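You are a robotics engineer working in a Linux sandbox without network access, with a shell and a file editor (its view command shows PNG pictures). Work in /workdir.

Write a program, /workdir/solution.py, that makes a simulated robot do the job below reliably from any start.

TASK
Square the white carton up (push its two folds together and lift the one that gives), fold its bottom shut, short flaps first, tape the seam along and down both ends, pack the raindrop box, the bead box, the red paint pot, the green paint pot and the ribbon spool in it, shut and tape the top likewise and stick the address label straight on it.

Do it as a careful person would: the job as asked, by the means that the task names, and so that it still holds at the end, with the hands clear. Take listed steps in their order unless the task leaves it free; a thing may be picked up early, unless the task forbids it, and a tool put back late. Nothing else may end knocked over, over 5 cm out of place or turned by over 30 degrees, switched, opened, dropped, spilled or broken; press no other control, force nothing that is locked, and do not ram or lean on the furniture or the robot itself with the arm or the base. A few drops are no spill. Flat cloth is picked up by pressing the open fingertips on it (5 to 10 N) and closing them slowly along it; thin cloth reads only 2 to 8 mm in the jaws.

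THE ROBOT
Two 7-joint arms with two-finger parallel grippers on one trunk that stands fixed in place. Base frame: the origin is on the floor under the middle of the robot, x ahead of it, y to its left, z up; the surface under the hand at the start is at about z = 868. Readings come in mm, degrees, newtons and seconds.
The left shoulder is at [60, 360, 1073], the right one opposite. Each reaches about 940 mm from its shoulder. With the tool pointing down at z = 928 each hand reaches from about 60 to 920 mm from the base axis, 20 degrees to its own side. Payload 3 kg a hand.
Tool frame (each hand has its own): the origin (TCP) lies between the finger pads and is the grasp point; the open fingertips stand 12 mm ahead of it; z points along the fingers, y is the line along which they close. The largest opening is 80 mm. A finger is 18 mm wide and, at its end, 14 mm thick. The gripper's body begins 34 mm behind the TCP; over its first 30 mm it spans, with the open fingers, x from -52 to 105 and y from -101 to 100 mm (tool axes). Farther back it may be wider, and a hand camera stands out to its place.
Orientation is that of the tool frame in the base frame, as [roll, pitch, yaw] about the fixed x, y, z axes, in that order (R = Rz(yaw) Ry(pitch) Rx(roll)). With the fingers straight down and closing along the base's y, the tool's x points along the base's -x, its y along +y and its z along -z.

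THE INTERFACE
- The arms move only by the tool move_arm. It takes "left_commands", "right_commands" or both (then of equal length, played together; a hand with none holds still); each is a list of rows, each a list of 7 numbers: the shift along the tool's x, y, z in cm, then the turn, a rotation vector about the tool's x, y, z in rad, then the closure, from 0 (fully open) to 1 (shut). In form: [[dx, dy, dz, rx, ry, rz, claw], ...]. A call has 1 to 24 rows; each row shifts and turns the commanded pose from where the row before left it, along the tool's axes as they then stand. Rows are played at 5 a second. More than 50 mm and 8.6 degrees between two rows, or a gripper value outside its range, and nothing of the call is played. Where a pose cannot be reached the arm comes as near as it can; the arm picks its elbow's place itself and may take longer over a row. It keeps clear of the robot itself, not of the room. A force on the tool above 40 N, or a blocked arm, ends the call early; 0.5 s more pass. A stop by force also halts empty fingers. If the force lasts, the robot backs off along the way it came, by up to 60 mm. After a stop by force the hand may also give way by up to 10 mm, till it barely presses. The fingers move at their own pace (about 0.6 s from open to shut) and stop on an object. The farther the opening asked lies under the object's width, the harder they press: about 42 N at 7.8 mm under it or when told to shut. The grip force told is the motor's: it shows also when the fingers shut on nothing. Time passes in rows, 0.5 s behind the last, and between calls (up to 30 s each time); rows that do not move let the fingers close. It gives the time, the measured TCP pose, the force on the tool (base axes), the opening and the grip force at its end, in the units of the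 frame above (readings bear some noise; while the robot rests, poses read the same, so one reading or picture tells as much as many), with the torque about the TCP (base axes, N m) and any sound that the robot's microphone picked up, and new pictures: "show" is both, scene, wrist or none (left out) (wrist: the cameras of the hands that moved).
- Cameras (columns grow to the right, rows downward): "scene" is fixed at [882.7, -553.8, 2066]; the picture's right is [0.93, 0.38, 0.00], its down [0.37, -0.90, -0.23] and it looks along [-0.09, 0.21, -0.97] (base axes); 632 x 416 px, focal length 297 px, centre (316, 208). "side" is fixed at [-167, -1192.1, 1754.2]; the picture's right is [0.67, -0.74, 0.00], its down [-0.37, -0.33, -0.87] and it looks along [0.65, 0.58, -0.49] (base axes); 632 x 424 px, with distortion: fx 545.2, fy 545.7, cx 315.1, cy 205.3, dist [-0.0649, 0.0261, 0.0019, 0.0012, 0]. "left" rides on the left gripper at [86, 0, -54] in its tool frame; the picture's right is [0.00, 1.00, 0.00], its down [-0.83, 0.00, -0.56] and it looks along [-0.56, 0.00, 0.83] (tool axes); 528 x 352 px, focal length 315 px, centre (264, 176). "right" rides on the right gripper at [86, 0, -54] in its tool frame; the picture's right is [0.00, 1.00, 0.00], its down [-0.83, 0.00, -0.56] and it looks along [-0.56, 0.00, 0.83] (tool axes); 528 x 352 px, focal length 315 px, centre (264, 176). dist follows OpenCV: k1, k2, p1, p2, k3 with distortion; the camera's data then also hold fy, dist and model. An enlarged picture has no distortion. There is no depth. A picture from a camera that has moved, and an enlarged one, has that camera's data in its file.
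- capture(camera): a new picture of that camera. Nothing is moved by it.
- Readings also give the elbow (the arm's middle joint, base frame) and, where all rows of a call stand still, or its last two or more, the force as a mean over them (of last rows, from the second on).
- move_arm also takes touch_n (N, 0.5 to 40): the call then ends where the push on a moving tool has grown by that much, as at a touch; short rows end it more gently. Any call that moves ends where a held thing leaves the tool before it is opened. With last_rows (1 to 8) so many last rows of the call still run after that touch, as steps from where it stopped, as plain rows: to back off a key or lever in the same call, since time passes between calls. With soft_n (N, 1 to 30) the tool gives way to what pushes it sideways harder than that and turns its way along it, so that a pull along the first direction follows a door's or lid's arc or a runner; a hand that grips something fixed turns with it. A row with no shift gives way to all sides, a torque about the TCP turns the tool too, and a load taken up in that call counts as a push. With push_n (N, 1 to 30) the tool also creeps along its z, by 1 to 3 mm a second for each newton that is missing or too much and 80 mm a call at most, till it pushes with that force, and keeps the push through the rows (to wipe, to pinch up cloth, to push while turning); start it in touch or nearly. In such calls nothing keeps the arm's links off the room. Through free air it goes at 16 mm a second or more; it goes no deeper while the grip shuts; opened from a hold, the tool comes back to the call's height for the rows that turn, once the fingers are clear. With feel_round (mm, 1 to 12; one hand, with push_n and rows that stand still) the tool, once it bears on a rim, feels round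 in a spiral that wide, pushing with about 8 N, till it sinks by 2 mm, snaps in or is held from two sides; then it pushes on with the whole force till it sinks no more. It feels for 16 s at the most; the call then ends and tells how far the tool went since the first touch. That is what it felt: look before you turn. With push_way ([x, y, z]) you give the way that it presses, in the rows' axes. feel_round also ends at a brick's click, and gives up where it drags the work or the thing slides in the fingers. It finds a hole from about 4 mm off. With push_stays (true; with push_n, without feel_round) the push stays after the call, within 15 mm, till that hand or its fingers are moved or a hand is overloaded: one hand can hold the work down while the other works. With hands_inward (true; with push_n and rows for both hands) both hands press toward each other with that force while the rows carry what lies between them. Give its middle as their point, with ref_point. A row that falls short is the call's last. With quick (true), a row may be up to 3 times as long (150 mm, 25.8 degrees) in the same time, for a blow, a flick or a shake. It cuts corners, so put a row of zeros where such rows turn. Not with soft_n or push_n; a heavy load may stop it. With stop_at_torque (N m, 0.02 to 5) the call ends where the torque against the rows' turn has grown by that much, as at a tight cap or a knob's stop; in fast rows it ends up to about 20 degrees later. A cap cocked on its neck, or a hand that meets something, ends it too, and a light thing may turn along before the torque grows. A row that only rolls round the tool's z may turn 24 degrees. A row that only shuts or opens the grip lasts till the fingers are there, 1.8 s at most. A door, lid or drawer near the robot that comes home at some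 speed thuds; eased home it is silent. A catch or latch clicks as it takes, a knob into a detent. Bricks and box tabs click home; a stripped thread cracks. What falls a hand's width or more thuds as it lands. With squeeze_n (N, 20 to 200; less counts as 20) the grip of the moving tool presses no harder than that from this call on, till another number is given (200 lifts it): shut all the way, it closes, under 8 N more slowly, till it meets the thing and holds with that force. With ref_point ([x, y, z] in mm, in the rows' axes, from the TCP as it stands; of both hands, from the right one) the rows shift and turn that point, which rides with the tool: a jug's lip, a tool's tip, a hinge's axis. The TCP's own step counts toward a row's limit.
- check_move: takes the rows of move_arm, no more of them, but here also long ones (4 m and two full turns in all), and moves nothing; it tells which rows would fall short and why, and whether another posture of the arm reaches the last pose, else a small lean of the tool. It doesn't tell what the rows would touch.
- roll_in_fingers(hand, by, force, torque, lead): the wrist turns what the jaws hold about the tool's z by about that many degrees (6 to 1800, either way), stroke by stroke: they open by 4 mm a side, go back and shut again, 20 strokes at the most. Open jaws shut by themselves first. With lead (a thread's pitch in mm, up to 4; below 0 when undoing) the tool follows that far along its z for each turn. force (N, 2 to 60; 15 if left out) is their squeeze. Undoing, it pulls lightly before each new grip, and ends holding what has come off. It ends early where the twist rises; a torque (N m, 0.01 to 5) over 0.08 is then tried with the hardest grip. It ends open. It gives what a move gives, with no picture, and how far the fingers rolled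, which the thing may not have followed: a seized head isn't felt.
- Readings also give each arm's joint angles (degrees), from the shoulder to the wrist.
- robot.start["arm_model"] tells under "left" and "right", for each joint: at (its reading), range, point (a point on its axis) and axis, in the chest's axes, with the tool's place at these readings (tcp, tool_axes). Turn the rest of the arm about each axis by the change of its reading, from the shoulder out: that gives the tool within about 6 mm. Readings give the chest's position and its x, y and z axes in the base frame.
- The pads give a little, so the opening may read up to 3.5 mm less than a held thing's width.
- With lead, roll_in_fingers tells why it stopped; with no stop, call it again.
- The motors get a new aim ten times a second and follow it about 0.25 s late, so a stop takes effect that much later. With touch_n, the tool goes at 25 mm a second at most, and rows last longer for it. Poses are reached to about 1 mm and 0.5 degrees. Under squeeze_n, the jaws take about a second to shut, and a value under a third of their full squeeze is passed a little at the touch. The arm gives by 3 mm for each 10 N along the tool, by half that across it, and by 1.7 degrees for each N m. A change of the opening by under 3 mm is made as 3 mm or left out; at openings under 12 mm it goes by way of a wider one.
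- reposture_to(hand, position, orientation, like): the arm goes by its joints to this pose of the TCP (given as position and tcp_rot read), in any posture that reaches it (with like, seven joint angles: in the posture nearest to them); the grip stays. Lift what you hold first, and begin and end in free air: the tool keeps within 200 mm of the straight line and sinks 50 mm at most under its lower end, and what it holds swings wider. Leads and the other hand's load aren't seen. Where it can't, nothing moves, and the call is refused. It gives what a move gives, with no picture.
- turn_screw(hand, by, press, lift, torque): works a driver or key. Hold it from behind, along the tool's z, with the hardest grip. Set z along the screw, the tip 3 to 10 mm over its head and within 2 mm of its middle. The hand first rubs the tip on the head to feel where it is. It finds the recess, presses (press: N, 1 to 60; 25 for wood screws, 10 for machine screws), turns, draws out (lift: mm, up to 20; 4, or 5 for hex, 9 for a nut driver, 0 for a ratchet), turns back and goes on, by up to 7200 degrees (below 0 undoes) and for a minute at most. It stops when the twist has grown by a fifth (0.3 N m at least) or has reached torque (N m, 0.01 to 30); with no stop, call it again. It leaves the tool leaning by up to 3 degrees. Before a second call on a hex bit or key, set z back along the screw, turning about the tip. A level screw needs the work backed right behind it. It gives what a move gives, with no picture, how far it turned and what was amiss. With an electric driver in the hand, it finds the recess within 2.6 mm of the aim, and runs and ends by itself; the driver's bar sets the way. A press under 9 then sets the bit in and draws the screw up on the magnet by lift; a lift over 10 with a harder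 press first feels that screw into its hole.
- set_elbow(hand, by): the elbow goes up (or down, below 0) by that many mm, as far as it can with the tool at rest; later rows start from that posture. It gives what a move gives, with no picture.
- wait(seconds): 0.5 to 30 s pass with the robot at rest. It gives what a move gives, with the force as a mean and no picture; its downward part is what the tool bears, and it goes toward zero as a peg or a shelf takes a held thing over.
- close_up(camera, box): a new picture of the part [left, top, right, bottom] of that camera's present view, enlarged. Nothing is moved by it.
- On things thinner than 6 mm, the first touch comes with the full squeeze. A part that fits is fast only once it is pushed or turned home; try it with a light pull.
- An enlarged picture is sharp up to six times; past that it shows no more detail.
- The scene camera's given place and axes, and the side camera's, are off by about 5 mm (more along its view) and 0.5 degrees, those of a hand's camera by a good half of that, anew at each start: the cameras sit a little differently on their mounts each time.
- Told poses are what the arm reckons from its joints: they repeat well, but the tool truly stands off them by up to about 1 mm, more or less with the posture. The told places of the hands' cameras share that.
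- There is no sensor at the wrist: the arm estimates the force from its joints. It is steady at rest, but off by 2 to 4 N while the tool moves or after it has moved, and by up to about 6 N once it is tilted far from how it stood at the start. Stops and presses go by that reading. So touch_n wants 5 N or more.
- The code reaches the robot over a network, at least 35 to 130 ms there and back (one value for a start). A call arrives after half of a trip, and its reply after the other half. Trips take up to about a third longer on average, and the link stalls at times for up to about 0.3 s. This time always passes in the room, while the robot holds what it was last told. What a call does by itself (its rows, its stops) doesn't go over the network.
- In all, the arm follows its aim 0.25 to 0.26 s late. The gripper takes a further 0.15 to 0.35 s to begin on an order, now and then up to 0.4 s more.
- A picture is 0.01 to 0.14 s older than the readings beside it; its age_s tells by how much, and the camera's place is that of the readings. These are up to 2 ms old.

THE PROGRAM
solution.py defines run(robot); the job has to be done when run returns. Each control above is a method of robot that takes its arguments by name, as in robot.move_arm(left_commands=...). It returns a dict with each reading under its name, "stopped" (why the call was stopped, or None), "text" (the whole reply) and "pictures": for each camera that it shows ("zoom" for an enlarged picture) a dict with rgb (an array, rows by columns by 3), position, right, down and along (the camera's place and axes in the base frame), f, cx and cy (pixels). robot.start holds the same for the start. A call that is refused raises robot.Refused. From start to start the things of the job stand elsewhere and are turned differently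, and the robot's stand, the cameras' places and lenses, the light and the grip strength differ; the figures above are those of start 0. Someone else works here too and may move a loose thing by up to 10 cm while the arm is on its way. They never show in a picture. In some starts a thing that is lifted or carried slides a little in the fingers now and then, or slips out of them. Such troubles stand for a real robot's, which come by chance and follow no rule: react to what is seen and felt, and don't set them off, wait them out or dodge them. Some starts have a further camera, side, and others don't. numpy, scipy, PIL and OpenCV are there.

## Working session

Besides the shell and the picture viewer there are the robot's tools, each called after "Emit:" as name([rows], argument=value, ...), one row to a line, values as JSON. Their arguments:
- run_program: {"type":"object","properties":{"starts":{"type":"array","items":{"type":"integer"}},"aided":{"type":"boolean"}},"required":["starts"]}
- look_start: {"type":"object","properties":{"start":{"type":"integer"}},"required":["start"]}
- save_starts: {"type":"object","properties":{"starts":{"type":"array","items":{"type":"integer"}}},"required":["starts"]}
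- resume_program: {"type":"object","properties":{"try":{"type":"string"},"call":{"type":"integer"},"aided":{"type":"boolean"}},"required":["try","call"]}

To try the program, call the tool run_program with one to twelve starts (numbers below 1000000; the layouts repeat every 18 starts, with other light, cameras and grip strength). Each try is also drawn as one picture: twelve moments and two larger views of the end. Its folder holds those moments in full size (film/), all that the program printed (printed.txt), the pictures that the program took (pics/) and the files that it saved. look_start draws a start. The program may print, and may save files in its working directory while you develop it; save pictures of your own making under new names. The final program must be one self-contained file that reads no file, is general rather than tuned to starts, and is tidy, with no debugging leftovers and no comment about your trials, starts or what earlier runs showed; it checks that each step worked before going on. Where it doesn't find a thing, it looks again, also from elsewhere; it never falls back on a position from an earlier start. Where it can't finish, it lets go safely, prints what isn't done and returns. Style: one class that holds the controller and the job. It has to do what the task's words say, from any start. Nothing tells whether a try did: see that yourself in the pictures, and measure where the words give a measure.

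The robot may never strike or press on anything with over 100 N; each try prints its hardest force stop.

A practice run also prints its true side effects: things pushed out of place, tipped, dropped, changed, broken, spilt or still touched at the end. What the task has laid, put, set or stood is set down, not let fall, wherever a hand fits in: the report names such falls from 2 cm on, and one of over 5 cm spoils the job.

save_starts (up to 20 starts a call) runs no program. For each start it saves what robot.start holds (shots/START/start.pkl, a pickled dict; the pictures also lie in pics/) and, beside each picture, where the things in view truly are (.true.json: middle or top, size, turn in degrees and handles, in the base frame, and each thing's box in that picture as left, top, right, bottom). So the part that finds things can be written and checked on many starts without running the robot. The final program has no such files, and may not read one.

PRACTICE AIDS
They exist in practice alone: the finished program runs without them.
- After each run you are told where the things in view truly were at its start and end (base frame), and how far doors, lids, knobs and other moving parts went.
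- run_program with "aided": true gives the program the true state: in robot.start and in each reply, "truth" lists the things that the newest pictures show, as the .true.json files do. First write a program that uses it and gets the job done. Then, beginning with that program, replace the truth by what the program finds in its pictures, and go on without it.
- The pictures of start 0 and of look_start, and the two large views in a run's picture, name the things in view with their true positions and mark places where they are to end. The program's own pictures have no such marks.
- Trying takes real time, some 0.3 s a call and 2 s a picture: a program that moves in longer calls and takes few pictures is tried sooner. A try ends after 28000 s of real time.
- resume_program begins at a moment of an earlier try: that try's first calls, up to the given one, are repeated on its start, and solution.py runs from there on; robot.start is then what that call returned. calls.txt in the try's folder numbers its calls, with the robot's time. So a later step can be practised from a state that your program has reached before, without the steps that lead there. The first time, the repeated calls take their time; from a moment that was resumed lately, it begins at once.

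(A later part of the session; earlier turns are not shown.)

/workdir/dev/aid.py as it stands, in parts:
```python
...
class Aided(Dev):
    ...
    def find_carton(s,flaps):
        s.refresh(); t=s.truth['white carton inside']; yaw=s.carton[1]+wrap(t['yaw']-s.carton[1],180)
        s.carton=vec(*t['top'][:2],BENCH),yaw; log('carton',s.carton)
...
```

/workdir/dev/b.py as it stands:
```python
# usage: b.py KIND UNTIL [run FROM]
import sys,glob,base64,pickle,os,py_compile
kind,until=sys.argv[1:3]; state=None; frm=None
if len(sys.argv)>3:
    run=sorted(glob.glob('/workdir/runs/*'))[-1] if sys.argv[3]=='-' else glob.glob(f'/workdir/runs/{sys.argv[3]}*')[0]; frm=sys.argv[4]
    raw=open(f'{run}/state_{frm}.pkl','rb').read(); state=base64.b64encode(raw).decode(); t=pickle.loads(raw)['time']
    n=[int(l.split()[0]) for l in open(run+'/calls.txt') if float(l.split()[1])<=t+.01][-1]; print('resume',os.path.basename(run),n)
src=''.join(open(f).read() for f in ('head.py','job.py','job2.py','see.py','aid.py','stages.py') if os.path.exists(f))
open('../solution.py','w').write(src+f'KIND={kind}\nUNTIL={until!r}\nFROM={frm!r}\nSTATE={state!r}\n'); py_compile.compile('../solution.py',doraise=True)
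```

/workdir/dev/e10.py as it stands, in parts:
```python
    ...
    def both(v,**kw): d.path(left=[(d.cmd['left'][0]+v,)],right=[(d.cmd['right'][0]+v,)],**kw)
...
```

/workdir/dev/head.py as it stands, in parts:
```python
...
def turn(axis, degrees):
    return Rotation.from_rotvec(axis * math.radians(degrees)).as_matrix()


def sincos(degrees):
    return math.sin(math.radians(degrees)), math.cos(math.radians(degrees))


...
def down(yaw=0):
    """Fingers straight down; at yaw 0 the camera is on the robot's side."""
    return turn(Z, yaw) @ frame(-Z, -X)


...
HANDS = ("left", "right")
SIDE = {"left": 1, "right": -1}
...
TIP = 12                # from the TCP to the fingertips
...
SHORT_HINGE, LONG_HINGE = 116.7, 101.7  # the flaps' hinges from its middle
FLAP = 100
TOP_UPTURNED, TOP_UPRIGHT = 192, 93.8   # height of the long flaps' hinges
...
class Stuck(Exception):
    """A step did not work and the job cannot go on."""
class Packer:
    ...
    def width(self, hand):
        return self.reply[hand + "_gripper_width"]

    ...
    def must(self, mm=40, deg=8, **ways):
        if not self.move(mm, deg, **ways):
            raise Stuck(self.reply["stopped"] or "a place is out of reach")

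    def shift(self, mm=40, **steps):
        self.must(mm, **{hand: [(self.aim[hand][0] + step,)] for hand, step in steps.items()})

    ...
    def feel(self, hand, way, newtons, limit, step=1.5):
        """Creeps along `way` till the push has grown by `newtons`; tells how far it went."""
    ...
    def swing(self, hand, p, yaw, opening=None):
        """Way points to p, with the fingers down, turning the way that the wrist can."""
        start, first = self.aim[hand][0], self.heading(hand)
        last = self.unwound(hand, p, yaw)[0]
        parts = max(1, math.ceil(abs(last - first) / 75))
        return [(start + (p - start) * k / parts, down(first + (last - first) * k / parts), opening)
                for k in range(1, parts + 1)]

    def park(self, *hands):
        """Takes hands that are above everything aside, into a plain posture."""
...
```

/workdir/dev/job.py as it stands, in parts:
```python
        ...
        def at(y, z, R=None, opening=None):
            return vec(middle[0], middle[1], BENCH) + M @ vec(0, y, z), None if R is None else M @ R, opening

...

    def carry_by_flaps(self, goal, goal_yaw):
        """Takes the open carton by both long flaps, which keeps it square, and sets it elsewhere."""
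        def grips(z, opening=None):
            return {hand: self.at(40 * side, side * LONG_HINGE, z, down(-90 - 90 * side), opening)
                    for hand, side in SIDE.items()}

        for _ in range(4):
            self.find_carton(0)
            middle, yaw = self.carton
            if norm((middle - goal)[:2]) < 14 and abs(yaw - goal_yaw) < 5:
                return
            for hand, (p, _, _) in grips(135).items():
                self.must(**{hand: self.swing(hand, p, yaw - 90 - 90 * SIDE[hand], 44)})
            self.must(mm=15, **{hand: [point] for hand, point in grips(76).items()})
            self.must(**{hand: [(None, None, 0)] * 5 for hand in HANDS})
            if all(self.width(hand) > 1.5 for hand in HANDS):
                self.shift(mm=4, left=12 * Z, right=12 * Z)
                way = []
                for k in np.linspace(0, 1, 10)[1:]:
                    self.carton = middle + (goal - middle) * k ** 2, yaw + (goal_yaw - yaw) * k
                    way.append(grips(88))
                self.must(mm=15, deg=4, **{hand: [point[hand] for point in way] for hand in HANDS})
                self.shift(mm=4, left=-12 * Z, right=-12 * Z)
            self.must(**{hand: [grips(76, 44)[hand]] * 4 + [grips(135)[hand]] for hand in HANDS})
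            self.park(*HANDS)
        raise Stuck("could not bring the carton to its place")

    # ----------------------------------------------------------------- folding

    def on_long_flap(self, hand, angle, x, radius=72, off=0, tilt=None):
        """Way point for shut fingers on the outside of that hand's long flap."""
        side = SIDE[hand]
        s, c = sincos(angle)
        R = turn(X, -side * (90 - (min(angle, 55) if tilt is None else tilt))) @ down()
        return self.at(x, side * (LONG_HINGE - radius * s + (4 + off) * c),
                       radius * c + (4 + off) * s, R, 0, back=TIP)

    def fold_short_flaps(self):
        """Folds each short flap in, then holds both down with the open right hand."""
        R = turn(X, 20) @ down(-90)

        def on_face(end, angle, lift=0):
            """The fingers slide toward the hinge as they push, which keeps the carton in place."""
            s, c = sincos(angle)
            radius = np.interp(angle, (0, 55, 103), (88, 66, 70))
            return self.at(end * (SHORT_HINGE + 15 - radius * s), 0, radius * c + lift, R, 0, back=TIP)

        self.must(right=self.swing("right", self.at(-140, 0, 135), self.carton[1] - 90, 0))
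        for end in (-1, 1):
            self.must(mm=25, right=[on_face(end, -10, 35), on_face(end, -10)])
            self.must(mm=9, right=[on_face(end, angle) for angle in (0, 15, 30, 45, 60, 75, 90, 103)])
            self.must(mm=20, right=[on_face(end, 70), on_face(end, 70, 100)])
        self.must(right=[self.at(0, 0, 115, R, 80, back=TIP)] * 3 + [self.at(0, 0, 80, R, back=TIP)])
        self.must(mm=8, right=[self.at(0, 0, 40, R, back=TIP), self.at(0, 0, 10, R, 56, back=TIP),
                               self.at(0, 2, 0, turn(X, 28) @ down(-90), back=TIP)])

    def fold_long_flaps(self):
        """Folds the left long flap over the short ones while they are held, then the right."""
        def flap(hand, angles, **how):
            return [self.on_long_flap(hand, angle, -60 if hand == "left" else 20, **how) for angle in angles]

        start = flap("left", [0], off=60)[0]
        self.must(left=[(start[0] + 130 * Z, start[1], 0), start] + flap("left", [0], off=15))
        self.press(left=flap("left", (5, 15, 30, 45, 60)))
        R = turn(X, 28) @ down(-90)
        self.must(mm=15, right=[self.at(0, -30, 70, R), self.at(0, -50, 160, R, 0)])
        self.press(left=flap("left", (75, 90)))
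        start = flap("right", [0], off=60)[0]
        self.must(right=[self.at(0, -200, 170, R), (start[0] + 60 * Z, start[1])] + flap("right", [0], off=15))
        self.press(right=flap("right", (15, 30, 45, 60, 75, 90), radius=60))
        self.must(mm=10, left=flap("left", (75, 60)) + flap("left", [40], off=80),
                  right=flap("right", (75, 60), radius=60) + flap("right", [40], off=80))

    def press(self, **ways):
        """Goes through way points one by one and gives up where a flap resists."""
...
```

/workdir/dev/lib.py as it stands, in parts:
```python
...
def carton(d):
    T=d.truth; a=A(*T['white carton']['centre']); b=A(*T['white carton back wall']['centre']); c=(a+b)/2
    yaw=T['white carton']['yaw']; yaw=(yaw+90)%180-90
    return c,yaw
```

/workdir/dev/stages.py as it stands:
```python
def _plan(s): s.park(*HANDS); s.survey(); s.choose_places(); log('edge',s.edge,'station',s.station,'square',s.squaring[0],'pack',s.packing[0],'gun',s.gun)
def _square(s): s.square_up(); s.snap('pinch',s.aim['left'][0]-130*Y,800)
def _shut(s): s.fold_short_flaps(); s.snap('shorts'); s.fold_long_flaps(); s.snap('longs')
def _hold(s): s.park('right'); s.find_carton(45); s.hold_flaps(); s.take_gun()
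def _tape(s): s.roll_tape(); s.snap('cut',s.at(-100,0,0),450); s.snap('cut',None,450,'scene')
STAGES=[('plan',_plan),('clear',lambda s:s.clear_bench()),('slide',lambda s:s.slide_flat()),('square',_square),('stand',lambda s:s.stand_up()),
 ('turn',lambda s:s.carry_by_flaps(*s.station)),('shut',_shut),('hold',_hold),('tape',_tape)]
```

Emit:
resume_program(try="035_start13", call=142, aided=true)

```text
start 13: the program ran to its end; ended at 232 s after 9 calls; force stops 0; side effects: none; picture: runs/036_start13/film.png
truly, at the start (base frame, mm): white carton middle [660.0, -80.0, 870.0], turned -90.0 degrees; raindrop box middle [681.0, 88.0, 884.0], turned 57.0 degrees; white carton inside top [620.0, -80.0, 971.0], turned -90.0 degrees; bead box middle [653.0, 230.0, 885.0], turned -104.0 degrees; red paint pot middle [560.0, 86.0, 890.0], turned 61.0 degrees; green paint pot middle [641.0, 294.0, 890.0], turned 172.0 degrees; ribbon spool middle [526.0, 324.0, 881.0], turned 68.0 degrees; address label middle [808.0, 150.0, 943.0], turned -90.0 degrees; white carton back wall middle [660.0, -280.0, 881.0], turned to 178.0 degrees (shut 90.0, open 0.0); white carton back bottom flap middle [564.0, -280.0, 881.0], turned to 0.0 degrees (shut 90.0, open 0.0); white carton left wall middle [660.0, -65.0, 877.0], turned to 2.0 degrees (shut 90.0, open 0.0); white carton right wall middle [660.0, -295.0, 873.0], turned to 2.0 degrees (shut 90.0, open 0.0); white carton left bottom flap middle [568.0, -65.0, 877.0], turned to 0.0 degrees (shut 90.0, open 0.0); white carton front bottom flap middle [564.0, -80.0, 870.0], turned to 0.0 degrees (shut 90.0, open 0.0); white carton back top flap middle [756.0, -280.0, 881.0], turned to 0.0 degrees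 (shut 90.0, open 0.0); white carton left top flap middle [752.0, -65.0, 877.0], turned to 0.0 degrees (shut 90.0, open 0.0)
truly, at the end (base frame, mm): white carton middle [673.0, -2.0, 1014.0], turned 178.0 degrees; raindrop box middle [545.0, 203.0, 884.0], turned 0.0 degrees; white carton inside top [669.0, -104.0, 1054.0], turned 178.0 degrees; bead box middle [653.0, 230.0, 885.0], turned -104.0 degrees; red paint pot middle [754.0, 285.0, 890.0], turned -31.0 degrees; green paint pot middle [641.0, 294.0, 890.0], turned 172.0 degrees; ribbon spool middle [526.0, 324.0, 881.0], turned 68.0 degrees; address label middle [808.0, 150.0, 943.0], turned -90.0 degrees; white carton left bottom flap middle [781.0, -108.0, 1107.0], turned to 0.4 degrees (shut 90.0, open 0.0); white carton front bottom flap middle [673.0, -2.0, 1111.0], turned to 0.3 degrees (shut 90.0, open 0.0); white carton left wall middle [781.0, -108.0, 1014.0], turned to 87.5 degrees (shut 90.0, open 0.0); white carton back bottom flap middle [656.0, -206.0, 1111.0], turned to -1.4 degrees (shut 90.0, open 0.0); white carton right bottom flap middle [590.0, -102.0, 1084.0], turned to 57.2 degrees (shut 90.0, open 0.0); white carton back wall middle [656.0, -205.0, 1014.0], turned to 92.5 degrees (shut 90.0, open 0.0); white carton left top flap middle [781.0, -108.0, 922.0], turned to 0.0 degrees (shut 90.0, open 0.0); white carton right wall middle [548.0, -99.0, 1014.0], turned to 87.5 degrees (shut 90.0, open 0.0)
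truly, parts that move: white carton back wall turns from 90 (shut) to 0 (open) degrees: 178 at the start, 87.4 to 178 on the way, 92.5 at the end; white carton back bottom flap turns from 90 (shut) to 0 (open) degrees: 0 at the start, -1.5 to 0.5 on the way, -1.4 at the end; white carton left wall turns from 90 (shut) to 0 (open) degrees: 2 at the start, 2 to 92.7 on the way, 87.5 at the end; white carton right wall turns from 90 (shut) to 0 (open) degrees: 2 at the start, 2 to 92.7 on the way, 87.5 at the end; white carton left bottom flap turns from 90 (shut) to 0 (open) degrees: 0 at the start, 0 to 1.7 on the way, 0.4 at the end; white carton front bottom flap turns from 90 (shut) to 0 (open) degrees: 0 at the start, -0.3 to 0.3 on the way, 0.3 at the end; white carton back top flap turns from 90 (shut) to 0 (open) degrees: 0 at the start, -2 to 0 on the way, -2 at the end; white carton left top flap turns from 90 (shut) to 0 (open) degrees: 0 at the start, 0 to 0 on the way, 0 at the end
STUCK shut a place is out of reach
```

```bash
cd /workdir/dev; ./G - shut
```

```text
== shut t=215.9
220 _shut.fold_short_flaps R[486 -103 1195] F[-2 1 0] w0 | C[616 11 1014] y-174 t90 lw92
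222 _shut.fold_short_flaps R[480 -109 1158] F[-2 1 1] w0 
227 _shut.fold_short_flaps R[564 -99 1065] F[-2 -1 18] w0 | C[672 -3 1027] y177 t90 lw92 ft3 rb112
229 _shut.fold_short_flaps R[558 -100 1195] F[-2 0 -1] w0 | C[673 -2 1014] y178 t90 lw88 ft3 rb57
231 _shut.fold_short_flaps R[760 -78 1193] F[-1 0 -1] w0 SHORT (row 9: the arm is stretched; short by 12.0 mm and 0.0 degrees) 
STUCK shut a place is out of reach
```

```bash
cd /workdir/dev; python3 - <<'E'
s=open('job.py').read()
a=s.index('    def carry_by_flaps'); b=s.index('    # ----------------------------------------------------------------- folding')
s=s[:a]+'''    def flap_grip(self, hand, radius=76, splay=0, lift=0, opening=None):
        """Way point for jaws round that hand's long flap, bent outward by `splay`."""
        side = SIDE[hand]
        s, c = sincos(splay)
        R = turn(X, -side * splay) @ down(-90 - 90 * side)
        return self.at(40 * side, side * (LONG_HINGE + radius * s), radius * c + lift, R, opening)

    def carry_by_flaps(self, goal, goal_yaw):
        """Takes the open carton by both long flaps, which keeps it square, and sets it there."""
        for _ in range(3):
            self.find_carton(0)
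            middle, yaw = self.carton
            for hand in HANDS:
                p = self.flap_grip(hand, 135)[0]
                self.must(**{hand: self.swing(hand, p, yaw - 90 - 90 * SIDE[hand], 44)})
            self.must(mm=15, **{hand: [self.flap_grip(hand)] for hand in HANDS})
            self.must(**{hand: [(None, None, 0)] * 5 for hand in HANDS})
            if all(self.width(hand) > 1.5 for hand in HANDS):
                break
            self.must(**{hand: [(None, None, 44)] * 4 + [self.flap_grip(hand, 135)] for hand in HANDS})
            self.park(*HANDS)
        else:
            raise Stuck("could not take the carton by its flaps")
        self.shift(mm=4, left=12 * Z, right=12 * Z)
        ways = {hand: [] for hand in HANDS}
        for k in np.linspace(0, 1, 10)[1:]:
            self.carton = middle + (goal - middle) * k ** 2, yaw + (goal_yaw - yaw) * k
            for hand in HANDS:
                ways[hand].append(self.flap_grip(hand, lift=12))
        self.must(mm=15, deg=4, **ways)
        self.must(mm=4, **{hand: [self.flap_grip(hand, lift=-1)] for hand in HANDS})

    def splay_flaps(self):
        """Bends the held flaps outward; the left hand keeps hold, so that the carton stays put."""
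        self.must(deg=6, **{hand: [self.flap_grip(hand, splay=most * k / 6, lift=-1) for k in range(1, 7)]
                            for hand, most in (("left", 52), ("right", 36))})
        self.must(right=[self.flap_grip("right", splay=angle, lift=-1) for angle in (28, 20, 14)]
                  + [(None, None, 44)] * 4 + [self.flap_grip("right", 140, 14)])

'''+s[b:]
a=s.index('        def on_face('); b=s.index('        self.must(right=[self.at(0, 0, 115')
s=s[:a]+'''        def on_face(end, angle, lift=0):
            s, c = sincos(angle)
            radius = np.interp(angle, (0, 55, 103), (88, 72, 70))
            lean = np.interp(angle, (0, 60), (18, 0)) if end > 0 else 0
            return self.at(end * (SHORT_HINGE + 15 + lean / 3 - radius * s), 0, radius * c + lift,
                           turn(Y, -lean) @ R, 0, back=TIP)

        self.must(right=self.swing("right", self.at(-90, -90, 145), self.carton[1] - 90, 0))
        for end in (-1, 1):
            self.must(mm=25, right=[on_face(end, -8, 42), on_face(end, -8)])
            self.must(mm=9, right=[on_face(end, angle) for angle in (0, 15, 30, 45, 60, 75, 90, 103)])
            self.must(mm=20, right=[on_face(end, 70), on_face(end, 70, 100)])
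'''+s[b:]
s=s.replace('''        start = flap("left", [0], off=60)[0]
        self.must(left=[(start[0] + 130 * Z, start[1], 0), start] + flap("left", [0], off=15))
        self.press(left=flap("left", (5, 15, 30, 45, 60)))
''','''        self.must(left=[self.flap_grip("left", splay=angle, lift=-1) for angle in (44, 36, 28, 24)]
                  + [(None, None, 44)] * 4 + [self.flap_grip("left", 135, 30), self.flap_grip("left", 150, 60, opening=0)])
        self.must(left=flap("left", [-30], off=50, radius=90, tilt=10) + flap("left", [-30], off=10, tilt=10))
        self.press(left=flap("left", (-10, 10, 30, 45, 60)))
''')
s=s.replace('''(90 - (min(angle, 55) if tilt is None else tilt))''','''(90 - (np.clip(angle, 10, 55) if tilt is None else tilt))''')
s=s.replace('''        start = flap("right", [0], off=60)[0]
        self.must(right=[self.at(0, -200, 170, R), (start[0] + 60 * Z, start[1])] + flap("right", [0], off=15))
        self.press(right=flap("right", (15, 30, 45, 60, 75, 90), radius=60))
''','''        start = flap("right", [-20], off=50)[0]
        self.must(right=[self.at(0, -200, 170, turn(X, 28) @ down()), (start[0] + 60 * Z, start[1])]
                  + flap("right", [-20], off=10))
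        self.press(right=flap("right", (0, 20, 40, 60, 75, 90), radius=60))
''')
open('job.py','w').write(s)
s=open('stages.py').read()
s=s.replace("def _shut(s): s.fold_short_flaps()","def _shut(s): s.splay_flaps(); s.fold_short_flaps()")
open('stages.py','w').write(s)
E
python3 b.py Aided tape 035 turn
```

```text
resume 035_start13 127
```

Emit:
resume_program(try="035_start13", call=127, aided=true)

```text
start 13: the program ran to its end; ended at 220 s after 19 calls; force stops 1, the hardest at 43 N; side effects: order carton right bottom is still touched; order carton front bottom is still touched; picture: runs/037_start13/film.png
truly, at the start (base frame, mm): white carton middle [660.0, -80.0, 870.0], turned -90.0 degrees; raindrop box middle [681.0, 88.0, 884.0], turned 57.0 degrees; white carton inside top [620.0, -80.0, 971.0], turned -90.0 degrees; bead box middle [653.0, 230.0, 885.0], turned -104.0 degrees; red paint pot middle [560.0, 86.0, 890.0], turned 61.0 degrees; green paint pot middle [641.0, 294.0, 890.0], turned 172.0 degrees; ribbon spool middle [526.0, 324.0, 881.0], turned 68.0 degrees; address label middle [808.0, 150.0, 943.0], turned -90.0 degrees; white carton back wall middle [660.0, -280.0, 881.0], turned to 178.0 degrees (shut 90.0, open 0.0); white carton back bottom flap middle [564.0, -280.0, 881.0], turned to 0.0 degrees (shut 90.0, open 0.0); white carton left wall middle [660.0, -65.0, 877.0], turned to 2.0 degrees (shut 90.0, open 0.0); white carton right wall middle [660.0, -295.0, 873.0], turned to 2.0 degrees (shut 90.0, open 0.0); white carton left bottom flap middle [568.0, -65.0, 877.0], turned to 0.0 degrees (shut 90.0, open 0.0); white carton front bottom flap middle [564.0, -80.0, 870.0], turned to 0.0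 degrees (shut 90.0, open 0.0); white carton back top flap middle [756.0, -280.0, 881.0], turned to 0.0 degrees (shut 90.0, open 0.0); white carton left top flap middle [752.0, -65.0, 877.0], turned to 0.0 degrees (shut 90.0, open 0.0)
truly, at the end (base frame, mm): white carton middle [605.0, 12.0, 1014.0], turned 178.0 degrees; raindrop box middle [545.0, 203.0, 884.0], turned 0.0 degrees; white carton inside top [601.0, -89.0, 1054.0], turned 178.0 degrees; bead box middle [653.0, 230.0, 885.0], turned -104.0 degrees; red paint pot middle [754.0, 285.0, 890.0], turned -31.0 degrees; green paint pot middle [641.0, 294.0, 890.0], turned 172.0 degrees; ribbon spool middle [526.0, 324.0, 881.0], turned 68.0 degrees; address label middle [808.0, 150.0, 943.0], turned -90.0 degrees; white carton front bottom flap middle [606.0, 52.0, 1092.0], turned to -51.0 degrees (shut 90.0, open 0.0); white carton right bottom flap middle [528.0, -89.0, 1064.0], turned to 80.8 degrees (shut 90.0, open 0.0); white carton back bottom flap middle [584.0, -203.0, 1109.0], turned to -14.6 degrees (shut 90.0, open 0.0); white carton back wall middle [585.0, -190.0, 1015.0], turned to 93.5 degrees (shut 90.0, open 0.0); white carton right wall middle [478.0, -85.0, 1014.0], turned to 86.5 degrees (shut 90.0, open 0.0); white carton left bottom flap middle [710.0, -94.0, 1107.0], turned to 1.2 degrees (shut 90.0, open 0.0); white carton left wall middle [711.0, -94.0, 1014.0], turned to 86.5 degrees (shut 90.0, open 0.0); white carton right top flap middle [478.0, -84.0, 922.0], turned to -0.0 degrees (shut 90.0, open 0.0)
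truly, parts that move: white carton back wall turns from 90 (shut) to 0 (open) degrees: 178 at the start, 87.4 to 178 on the way, 93.5 at the end; white carton back bottom flap turns from 90 (shut) to 0 (open) degrees: 0 at the start, -35.2 to 0.5 on the way, -14.6 at the end; white carton left wall turns from 90 (shut) to 0 (open) degrees: 2 at the start, 2 to 92.7 on the way, 86.5 at the end; white carton right wall turns from 90 (shut) to 0 (open) degrees: 2 at the start, 2 to 92.7 on the way, 86.5 at the end; white carton left bottom flap turns from 90 (shut) to 0 (open) degrees: 0 at the start, 0 to 1.7 on the way, 1.2 at the end; white carton front bottom flap turns from 90 (shut) to 0 (open) degrees: 0 at the start, -51.3 to 0.2 on the way, -51 at the end; white carton back top flap turns from 90 (shut) to 0 (open) degrees: 0 at the start, -0.2 to 0 on the way, -0.2 at the end; white carton left top flap turns from 90 (shut) to 0 (open) degrees: 0 at the start, 0 to 0 on the way, 0 at the end
STUCK shut stopped in row 22 (right hand): the force on the tool passed its limit at 43 N (the readings are from after the stop); the commanded pose is now the measured one
```

```bash
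cd /workdir/dev; ./G - shut
```

```text
== shut t=204.3
207 _shut.splay_flaps L[648 74 1108] F[-1 0 1] w3 R[602 -241 1123] F[-1 4 2] w3 | C[616 10 1014] y-174 t90 bb-35 lw92 fb-51
210 _shut.splay_flaps R[600 -231 1196] F[-1 0 -1] w43 | C[616 9 1014] y-174 t88 bb-14 lw76 fb-49
213 _shut.fold_short_flaps R[547 -191 1205] F[-1 1 -1] w0 
215 _shut.fold_short_flaps R[485 -111 1171] F[-1 0 22] w0 | C[615 12 1014] y-174 t90 bb-14 lw76 fb-51
220 _shut.fold_short_flaps R[569 -100 1089] F[-1 3 3] w10 STOP stopped in row 22 (right hand): the force on the tool passed its limit at 43 N ( | C[605 11 1015] y178 t90 bb-15 lw87 fb-51 rb81
STUCK shut stopped in row 22 (right hand): the force on the tool passed its limit at 43 N (the readings are from after the stop); the commanded pose is now the measured one
```

```bash
cd /workdir/dev; python3 - <<'E'
s=open('job.py').read()
s=s.replace('''    def flap_grip(self, hand, radius=76, splay=0, lift=0, opening=None):
        """Way point for jaws round that hand's long flap, bent outward by `splay`."""
        side = SIDE[hand]
        s, c = sincos(splay)
        R = turn(X, -side * splay) @ down(-90 - 90 * side)
        return self.at(40 * side, side * (LONG_HINGE + radius * s), radius * c + lift, R, opening)
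''','''    def flap_grip(self, hand, radius=76, splay=0, lift=0, opening=None, skew=0):
        """Way point for jaws round that hand's long flap, bent outward by `splay`."""
        side = SIDE[hand]
        (s, c), (ahead, aside) = sincos(splay), sincos(skew)
        R = turn(X, -side * splay) @ down(-90 - 90 * side)
        return self.at(side * (40 - LONG_HINGE * ahead), side * (LONG_HINGE * aside + radius * s),
                       radius * c + lift, R, opening)
''')
s=s.replace('''        self.must(mm=15, deg=4, **ways)
        self.must(mm=4, **{hand: [self.flap_grip(hand, lift=-1)] for hand in HANDS})
''','''        self.must(mm=15, deg=4, **ways)
        if self.top == TOP_UPTURNED:
            self.train_creases()
        self.must(mm=4, **{hand: [self.flap_grip(hand, lift=-1)] for hand in HANDS})

    def train_creases(self):
        """Folds the tube nearly flat the other way, after which it springs back to square."""
        poses = [(splay, 0) for splay in (9, 18, 26)] + [(26, skew) for skew in range(15, 76, 15)]
        self.must(mm=15, deg=5, **{hand: [self.flap_grip(hand, splay=splay, lift=12, skew=skew)
                                          for splay, skew in poses + poses[-2::-1] + [(0, 0)]] for hand in HANDS})
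''')
open('job.py','w').write(s)
E
python3 b.py Aided tape 035 turn
```

```text
resume 035_start13 127
```

Emit:
resume_program(try="035_start13", call=127, aided=true)

```text
start 13: the program ran to its end; ended at 229 s after 21 calls; force stops 1, the hardest at 49 N; side effects: order carton right bottom is still touched; order carton front bottom is still touched; picture: runs/038_start13/film.png
truly, at the start (base frame, mm): white carton middle [660.0, -80.0, 870.0], turned -90.0 degrees; raindrop box middle [681.0, 88.0, 884.0], turned 57.0 degrees; white carton inside top [620.0, -80.0, 971.0], turned -90.0 degrees; bead box middle [653.0, 230.0, 885.0], turned -104.0 degrees; red paint pot middle [560.0, 86.0, 890.0], turned 61.0 degrees; green paint pot middle [641.0, 294.0, 890.0], turned 172.0 degrees; ribbon spool middle [526.0, 324.0, 881.0], turned 68.0 degrees; address label middle [808.0, 150.0, 943.0], turned -90.0 degrees; white carton back wall middle [660.0, -280.0, 881.0], turned to 178.0 degrees (shut 90.0, open 0.0); white carton back bottom flap middle [564.0, -280.0, 881.0], turned to 0.0 degrees (shut 90.0, open 0.0); white carton left wall middle [660.0, -65.0, 877.0], turned to 2.0 degrees (shut 90.0, open 0.0); white carton right wall middle [660.0, -295.0, 873.0], turned to 2.0 degrees (shut 90.0, open 0.0); white carton left bottom flap middle [568.0, -65.0, 877.0], turned to 0.0 degrees (shut 90.0, open 0.0); white carton front bottom flap middle [564.0, -80.0, 870.0], turned to 0.0 degrees (shut 90.0, open 0.0); white carton back top flap middle [756.0, -280.0, 881.0], turned to 0.0 degrees (shut 90.0, open 0.0); white carton left top flap middle [752.0, -65.0, 877.0], turned to 0.0 degrees (shut 90.0, open 0.0)
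truly, at the end (base frame, mm): white carton middle [618.0, 10.0, 1015.0], turned -173.0 degrees; raindrop box middle [545.0, 203.0, 884.0], turned 0.0 degrees; white carton inside top [631.0, -91.0, 1054.0], turned -173.0 degrees; bead box middle [653.0, 230.0, 885.0], turned -104.0 degrees; red paint pot middle [754.0, 285.0, 890.0], turned -31.0 degrees; green paint pot middle [641.0, 294.0, 890.0], turned 172.0 degrees; ribbon spool middle [526.0, 324.0, 881.0], turned 68.0 degrees; address label middle [808.0, 150.0, 943.0], turned -90.0 degrees; white carton right bottom flap middle [589.0, -75.0, 1082.0], turned to 59.9 degrees (shut 90.0, open 0.0); white carton front bottom flap middle [613.0, 49.0, 1091.0], turned to -51.9 degrees (shut 90.0, open 0.0); white carton right wall middle [550.0, -96.0, 1014.0], turned to 110.6 degrees (shut 90.0, open 0.0); white carton right top flap middle [550.0, -96.0, 922.0], turned to -0.0 degrees (shut 90.0, open 0.0); white carton back bottom flap middle [714.0, -183.0, 1109.0], turned to -13.8 degrees (shut 90.0, open 0.0); white carton back wall middle [713.0, -170.0, 1015.0], turned to 69.4 degrees (shut 90.0, open 0.0); white carton left bottom flap middle [780.0, -65.0, 1107.0], turned to 1.1 degrees (shut 90.0, open 0.0); white carton front top flap middle [619.0, 10.0, 918.0], turned to 0.1 degrees (shut 90.0, open 0.0)
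truly, parts that move: white carton back wall turns from 90 (shut) to 0 (open) degrees: 178 at the start, 68.7 to 178 on the way, 69.4 at the end; white carton back bottom flap turns from 90 (shut) to 0 (open) degrees: 0 at the start, -35 to 0.5 on the way, -13.8 at the end; white carton left wall turns from 90 (shut) to 0 (open) degrees: 2 at the start, 2 to 104 on the way, 84 at the end; white carton right wall turns from 90 (shut) to 0 (open) degrees: 2 at the start, 2 to 111.3 on the way, 110.6 at the end; white carton left bottom flap turns from 90 (shut) to 0 (open) degrees: 0 at the start, 0 to 1.2 on the way, 1.1 at the end; white carton front bottom flap turns from 90 (shut) to 0 (open) degrees: 0 at the start, -51.9 to 0.2 on the way, -51.9 at the end; white carton back top flap turns from 90 (shut) to 0 (open) degrees: 0 at the start, -0.2 to 0 on the way, -0.2 at the end; white carton left top flap turns from 90 (shut) to 0 (open) degrees: 0 at the start, 0 to 0 on the way, 0 at the end
STUCK shut stopped in row 22 (right hand): the force on the tool passed its limit at 49 N (the readings are from after the stop); the commanded pose is now the measured one
```

```bash
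cd /workdir/dev; ./G - turn | tail -n +8
```

```text
202 carry_by_flaps L[635 17 1148] F[1 -1 -2] w3 R[611 -201 1148] F[-1 0 -1] w3 | C[596 7 1027] y-165 t90 lw90
203 carry_by_flaps L[655 15 1149] F[0 0 -1] w3 R[597 -196 1148] F[-1 1 -2] w3 | C[616 11 1027] y-174 t90 lw90
208 carry_by_flaps.train_creases L[625 41 1140] F[0 -2 -2] w3 R[626 -223 1141] F[0 2 -2] w3 | C[590 4 1025] y-173 t90 bb-24 lw104 fb-24
211 carry_by_flaps.train_creases L[655 15 1148] F[0 2 -1] w3 R[597 -197 1148] F[-2 -3 -1] w3 | C[615 11 1026] y-174 t90 lw90
212 carry_by_flaps L[654 15 1138] F[-1 3 3] w3 R[597 -196 1139] F[-2 -2 4] w3 | C[615 10 1015] y-174 t90 lw90
== shut t=212.3
215 _shut.splay_flaps L[649 75 1108] F[-2 2 4] w3 R[602 -241 1124] F[-1 0 3] w3 | C[616 11 1014] y-174 t90 bb-35 lw91 fb-52
218 _shut.splay_flaps R[600 -231 1196] F[0 0 -1] w43 | C[616 9 1014] y-174 t88 bb-14 lw84 fb-50 ft-3
221 _shut.fold_short_flaps R[546 -190 1206] F[0 1 -1] w0 
223 _shut.fold_short_flaps R[485 -111 1169] F[0 -2 19] w0 | C[615 11 1014] y-175 t90 bb-14 lw84 fb-51
229 _shut.fold_short_flaps R[570 -100 1086] F[-7 0 8] w7 STOP stopped in row 22 (right hand): the force on the tool passed its limit at 49 N ( | C[619 10 1014] y-172 t90 bb-14 lw84 fb-52 rb60
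STUCK shut stopped in row 22 (right hand): the force on the tool passed its limit at 49 N (the readings are from after the stop); the commanded pose is now the measured one
```

```bash
cd /workdir/dev; python3 - <<'E'
s=open('job.py').read()
a=s.index('    def splay_flaps'); b=s.index('    # ----------------------------------------------------------------- folding')
s=s[:a]+'''    def splay_flaps(self):
        """Bends the held flaps outward, which makes room for the hands, and lets go."""
        self.must(deg=7, **{hand: [self.flap_grip(hand, splay=angle, lift=-1) for angle in (13, 26, 40, 28, 17)]
                            + [(None, None, 44)] * 4 + [self.flap_grip(hand, 140, 17)] for hand in HANDS})

'''+s[b:]
a=s.index('        def on_face('); b=s.index('        self.must(right=[self.at(0, 0, 115')
s=s[:a]+'''        self.park("left")
        self.must(right=self.swing("right", self.at(-90, -90, 145), self.carton[1] - 90, 0))
        for end in (-1, 1):
            def on_edge(angle, lift):
                s, c = sincos(angle)
                return self.at(end * (SHORT_HINGE + 4 - (FLAP + 2) * s), 0, FLAP * c + lift, R, 0, back=TIP)

            self.must(mm=25, right=[on_edge(0, 20), on_edge(0, 3)])
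            gone = self.feel("right", -Z, 3, 9, step=1)
            if gone is None:
                raise Stuck("a short flap was not felt")
            self.must(mm=9, right=[on_edge(angle, 3 - gone) for angle in (10, 20, 30, 45, 60, 75, 90, 103)])
            self.must(mm=20, right=[on_edge(angle, lift) for angle, lift in ((80, 0), (60, 0), (45, 5), (45, 50))])
'''+s[b:]
s=s.replace('''        self.must(left=[self.flap_grip("left", splay=angle, lift=-1) for angle in (44, 36, 28, 24)]
                  + [(None, None, 44)] * 4 + [self.flap_grip("left", 135, 30), self.flap_grip("left", 150, 60, opening=0)])
        self.must(left=flap("left", [-30], off=50, radius=90, tilt=10) + flap("left", [-30], off=10, tilt=10))
        self.press(left=flap("left", (-10, 10, 30, 45, 60)))
''','''        start = flap("left", [-20], off=50)[0]
        self.must(left=[(start[0] + 130 * Z, start[1], 0), start] + flap("left", [-20], off=10))
        self.press(left=flap("left", (0, 15, 30, 45, 60)))
''')
s=s.replace("for skew in range(15, 76, 15)]","for skew in range(16, 81, 16)]")
s=s.replace('"""Folds each short flap in, then holds both down with the open right hand."""','"""Bears on each short flap\'s edge, so that the carton stays, and leads it in; holds both."""')
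open('job.py','w').write(s)
E
python3 b.py Aided tape 035 turn
```

```text
resume 035_start13 127
```

Emit:
resume_program(try="035_start13", call=127, aided=true)

```text
start 13: the program ran to its end; ended at 318 s after 70 calls; force stops 0; side effects: order carton back bottom is still touched; order carton front bottom is still touched; order gun is still touched; picture: runs/039_start13/film.png
truly, at the start (base frame, mm): white carton middle [660.0, -80.0, 870.0], turned -90.0 degrees; raindrop box middle [681.0, 88.0, 884.0], turned 57.0 degrees; white carton inside top [620.0, -80.0, 971.0], turned -90.0 degrees; bead box middle [653.0, 230.0, 885.0], turned -104.0 degrees; red paint pot middle [560.0, 86.0, 890.0], turned 61.0 degrees; green paint pot middle [641.0, 294.0, 890.0], turned 172.0 degrees; ribbon spool middle [526.0, 324.0, 881.0], turned 68.0 degrees; address label middle [808.0, 150.0, 943.0], turned -90.0 degrees; white carton back wall middle [660.0, -280.0, 881.0], turned to 178.0 degrees (shut 90.0, open 0.0); white carton back bottom flap middle [564.0, -280.0, 881.0], turned to 0.0 degrees (shut 90.0, open 0.0); white carton left wall middle [660.0, -65.0, 877.0], turned to 2.0 degrees (shut 90.0, open 0.0); white carton right wall middle [660.0, -295.0, 873.0], turned to 2.0 degrees (shut 90.0, open 0.0); white carton left bottom flap middle [568.0, -65.0, 877.0], turned to 0.0 degrees (shut 90.0, open 0.0); white carton front bottom flap middle [564.0, -80.0, 870.0], turned to 0.0 degrees (shut 90.0, open 0.0); white carton back top flap middle [756.0, -280.0, 881.0], turned to 0.0 degrees (shut 90.0, open 0.0); white carton left top flap middle [752.0, -65.0, 877.0], turned to 0.0 degrees (shut 90.0, open 0.0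)
truly, at the end (base frame, mm): white carton middle [605.0, 15.0, 1014.0], turned -169.0 degrees; raindrop box middle [545.0, 203.0, 884.0], turned 0.0 degrees; white carton inside top [623.0, -85.0, 1054.0], turned -169.0 degrees; bead box middle [653.0, 230.0, 885.0], turned -104.0 degrees; red paint pot middle [754.0, 285.0, 890.0], turned -31.0 degrees; green paint pot middle [641.0, 294.0, 890.0], turned 172.0 degrees; ribbon spool middle [526.0, 324.0, 881.0], turned 68.0 degrees; address label middle [808.0, 150.0, 943.0], turned -90.0 degrees; white carton right bottom flap middle [558.0, -97.0, 1056.0], turned to 90.0 degrees (shut 90.0, open 0.0); white carton right wall middle [508.0, -107.0, 1014.0], turned to 89.7 degrees (shut 90.0, open 0.0); red tape gun middle [715.0, -394.0, 1214.0], turned 0.0 degrees; white carton back bottom flap middle [632.0, -136.0, 1060.0], turned to 90.2 degrees (shut 90.0, open 0.0); white carton front bottom flap middle [614.0, -35.0, 1060.0], turned to 90.2 degrees (shut 90.0, open 0.0); white carton back wall middle [641.0, -185.0, 1014.0], turned to 90.3 degrees (shut 90.0, open 0.0); white carton left bottom flap middle [688.0, -73.0, 1056.0], turned to 90.0 degrees (shut 90.0, open 0.0); white carton right top flap middle [508.0, -107.0, 922.0], turned to -0.0 degrees (shut 90.0, open 0.0)
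truly, parts that move: white carton back wall turns from 90 (shut) to 0 (open) degrees: 178 at the start, 75.2 to 178 on the way, 90.3 at the end; white carton back bottom flap turns from 90 (shut) to 0 (open) degrees: 0 at the start, -24.2 to 90.2 on the way, 90.2 at the end; white carton left wall turns from 90 (shut) to 0 (open) degrees: 2 at the start, 2 to 104.8 on the way, 88.8 at the end; white carton right wall turns from 90 (shut) to 0 (open) degrees: 2 at the start, 2 to 104.8 on the way, 89.7 at the end; white carton left bottom flap turns from 90 (shut) to 0 (open) degrees: 0 at the start, 0 to 106.8 on the way, 90 at the end; white carton front bottom flap turns from 90 (shut) to 0 (open) degrees: 0 at the start, -23.9 to 90.2 on the way, 90.2 at the end; white carton back top flap turns from 90 (shut) to 0 (open) degrees: 0 at the start, -0.7 to 2.6 on the way, 1 at the end; white carton left top flap turns from 90 (shut) to 0 (open) degrees: 0 at the start, 0 to 0 on the way, 0 at the end
STUCK tape a place is out of reach
```

```bash
cd /workdir/dev; ./G - turn | tail -n +10
```

```text
208 carry_by_flaps.train_creases L[624 40 1141] F[0 -2 -1] w3 R[628 -223 1141] F[0 2 -2] w3 | C[590 4 1023] y-173 t90 bb-24 lw105 fb-24
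211 carry_by_flaps.train_creases L[655 15 1148] F[0 3 -1] w3 R[597 -197 1149] F[-3 -3 -1] w3 | C[617 11 1024] y-174 t90 lw90
212 carry_by_flaps L[653 15 1140] F[-2 3 7] w3 R[597 -197 1140] F[-3 -3 6] w3 | C[616 10 1015] y-175 t90 lw91
== shut t=212.1
217 _shut.splay_flaps L[651 56 1194] F[-1 0 -2] w44 R[601 -238 1194] F[-1 0 -1] w43 | C[617 12 1014] y-174 t90 bb-15 lw91 fb-15
224 fold_short_flaps.park L[400 400 1230] F[1 0 0] w44 q[-7 -38 0 131 0 87 -7] 
226 _shut.fold_short_flaps R[547 -190 1205] F[-1 -2 -1] w0 
228 _shut.fold_short_flaps R[507 -107 1175] F[0 -1 -2] w0 
232 fold_short_flaps.feel R[507 -107 1171] F[0 1 1] w0 
236 _shut.fold_short_flaps R[606 -97 1049] F[0 1 4] w0 | C[616 16 1014] y-172 t90 bb-15 lw88 fb-15 rb106
239 _shut.fold_short_flaps R[579 -100 1192] F[0 1 -1] w0 | C[614 16 1014] y-172 t90 bb-15 lw88 fb-15 rb54
242 _shut.fold_short_flaps R[747 -83 1174] F[-1 1 0] w0 
246 fold_short_flaps.feel R[747 -83 1171] F[-1 2 4] w0 | C[615 16 1014] y-172 t90 bb-15 lw88 fb-15 rb54
251 _shut.fold_short_flaps R[649 -93 1048] F[1 1 5] w0 | C[613 17 1014] y-172 t90 bb-15 lw88 lb107 fb-15 rb80
254 _shut.fold_short_flaps R[676 -90 1192] F[-1 1 -2] w0 | C[614 17 1014] y-172 t90 bb-15 lw88 lb54 fb-15 rb54
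256 _shut.fold_short_flaps R[627 -95 1152] F[-1 1 0] w80 
258 _shut.fold_short_flaps R[627 -95 1072] F[1 2 2] w56 | C[613 18 1014] y-172 t90 bb-15 lw88 lb90 fb-15 rb90
263 _shut.fold_long_flaps L[551 55 1126] F[-1 2 -2] w0 
264 fold_long_flaps.press L[554 22 1135] F[0 5 -4] w0 | C[612 17 1017] y-172 t91 bb-15 lw88 lb91 rb91
265 fold_long_flaps.press L[556 4 1135] F[-2 4 -4] w0 | C[612 16 1017] y-172 t91 bb-15 lw88 lb91 fb14 rb91
267 fold_long_flaps.press L[558 -16 1133] F[-3 5 0] w0 | C[611 9 1014] y-170 t90 bb-15 lw88 lb90 fb24 rb90
268 fold_long_flaps.press L[561 -33 1126] F[0 5 2] w0 | C[610 8 1014] y-170 t90 bb-15 lw88 lb90 fb38 bt3 rb90
269 fold_long_flaps.press L[563 -47 1114] F[1 2 3] w0 | C[610 8 1014] y-170 t90 bb-15 lw88 lb90 fb52 rb90
272 _shut.fold_long_flaps R[632 -141 1220] F[0 2 -2] w0 | C[610 8 1014] y-170 t90 bb-15 lw88 lb89 fb52 rb87
273 fold_long_flaps.press L[564 -56 1098] F[1 1 5] w0 | C[609 9 1015] y-170 t90 bb-15 lw88 lb89 fb71 rb88
275 fold_long_flaps.press L[564 -59 1079] F[1 1 4] w0 | C[609 9 1015] y-170 t90 bb-15 lw88 lb90 fb90 rb90
280 _shut.fold_long_flaps R[662 -240 1126] F[1 1 -1] w0 | C[609 9 1014] y-170 t90 bb-15 lw88 lb90 fb90 rb90
281 fold_long_flaps.press R[659 -207 1123] F[0 -1 0] w0 | C[609 10 1014] y-170 t90 lw88 lb90 fb90 rb90
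282 fold_long_flaps.press R[657 -186 1123] F[2 -4 -2] w0 | C[608 11 1015] y-169 t90 bb15 lw88 lb90 fb90 rb90
284 fold_long_flaps.press R[655 -166 1119] F[0 -4 3] w0 | C[607 12 1014] y-168 t90 bb33 lw88 lb90 fb90 rb90
285 fold_long_flaps.press R[652 -148 1106] F[-3 -3 3] w0 | C[607 12 1014] y-168 t90 bb53 lw88 lb90 fb90 rb90
286 fold_long_flaps.press R[651 -141 1094] F[-5 -2 4] w0 | C[607 12 1014] y-168 t90 bb70 lw88 lb90 fb90 rb90
287 fold_long_flaps.press R[651 -138 1078] F[-5 -3 9] w0 | C[607 12 1014] y-168 t90 bb90 lw88 lb90 fb90 rb90
290 _shut.fold_long_flaps L[553 33 1178] F[-1 1 -1] w0 R[660 -217 1178] F[0 1 -1] w0 | C[605 12 1014] y-168 t90 bb44 lw89 lb89 fb53 rb88
== hold t=290.5
295 _hold.park R[400 -400 1231] F[-1 1 0] w0 q[-7 -38 0 131 0 87 -6] 
carton (array([626., -88., 868.]), np.float64(12.0))
299 _hold.hold_flaps L[538 -107 1154] F[1 0 0] w80 
302 _hold.hold_flaps L[538 -107 1077] F[0 1 9] w45 | C[605 15 1014] y-169 t90 bb90 lw89 lb90 fb90 rb90
304 take_gun.find_gun R[748 -514 1147] F[-1 0 -1] w0 
306 _hold.take_gun R[629 -537 985] F[0 0 -1] w52 
310 _hold.take_gun R[628 -537 894] F[0 0 0] w52 
312 take_gun.jaws R[628 -537 895] F[-1 0 0] w22 
314 _hold.take_gun R[629 -537 1014] F[0 1 -5] w22 
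== tape t=314.1
317 _tape.roll_tape R[676 -410 1236] F[1 0 -5] w22 SHORT (row 12: the arm is stretched; short by 10.0 mm and 2.0 degrees) 
STUCK tape a place is out of reach
```

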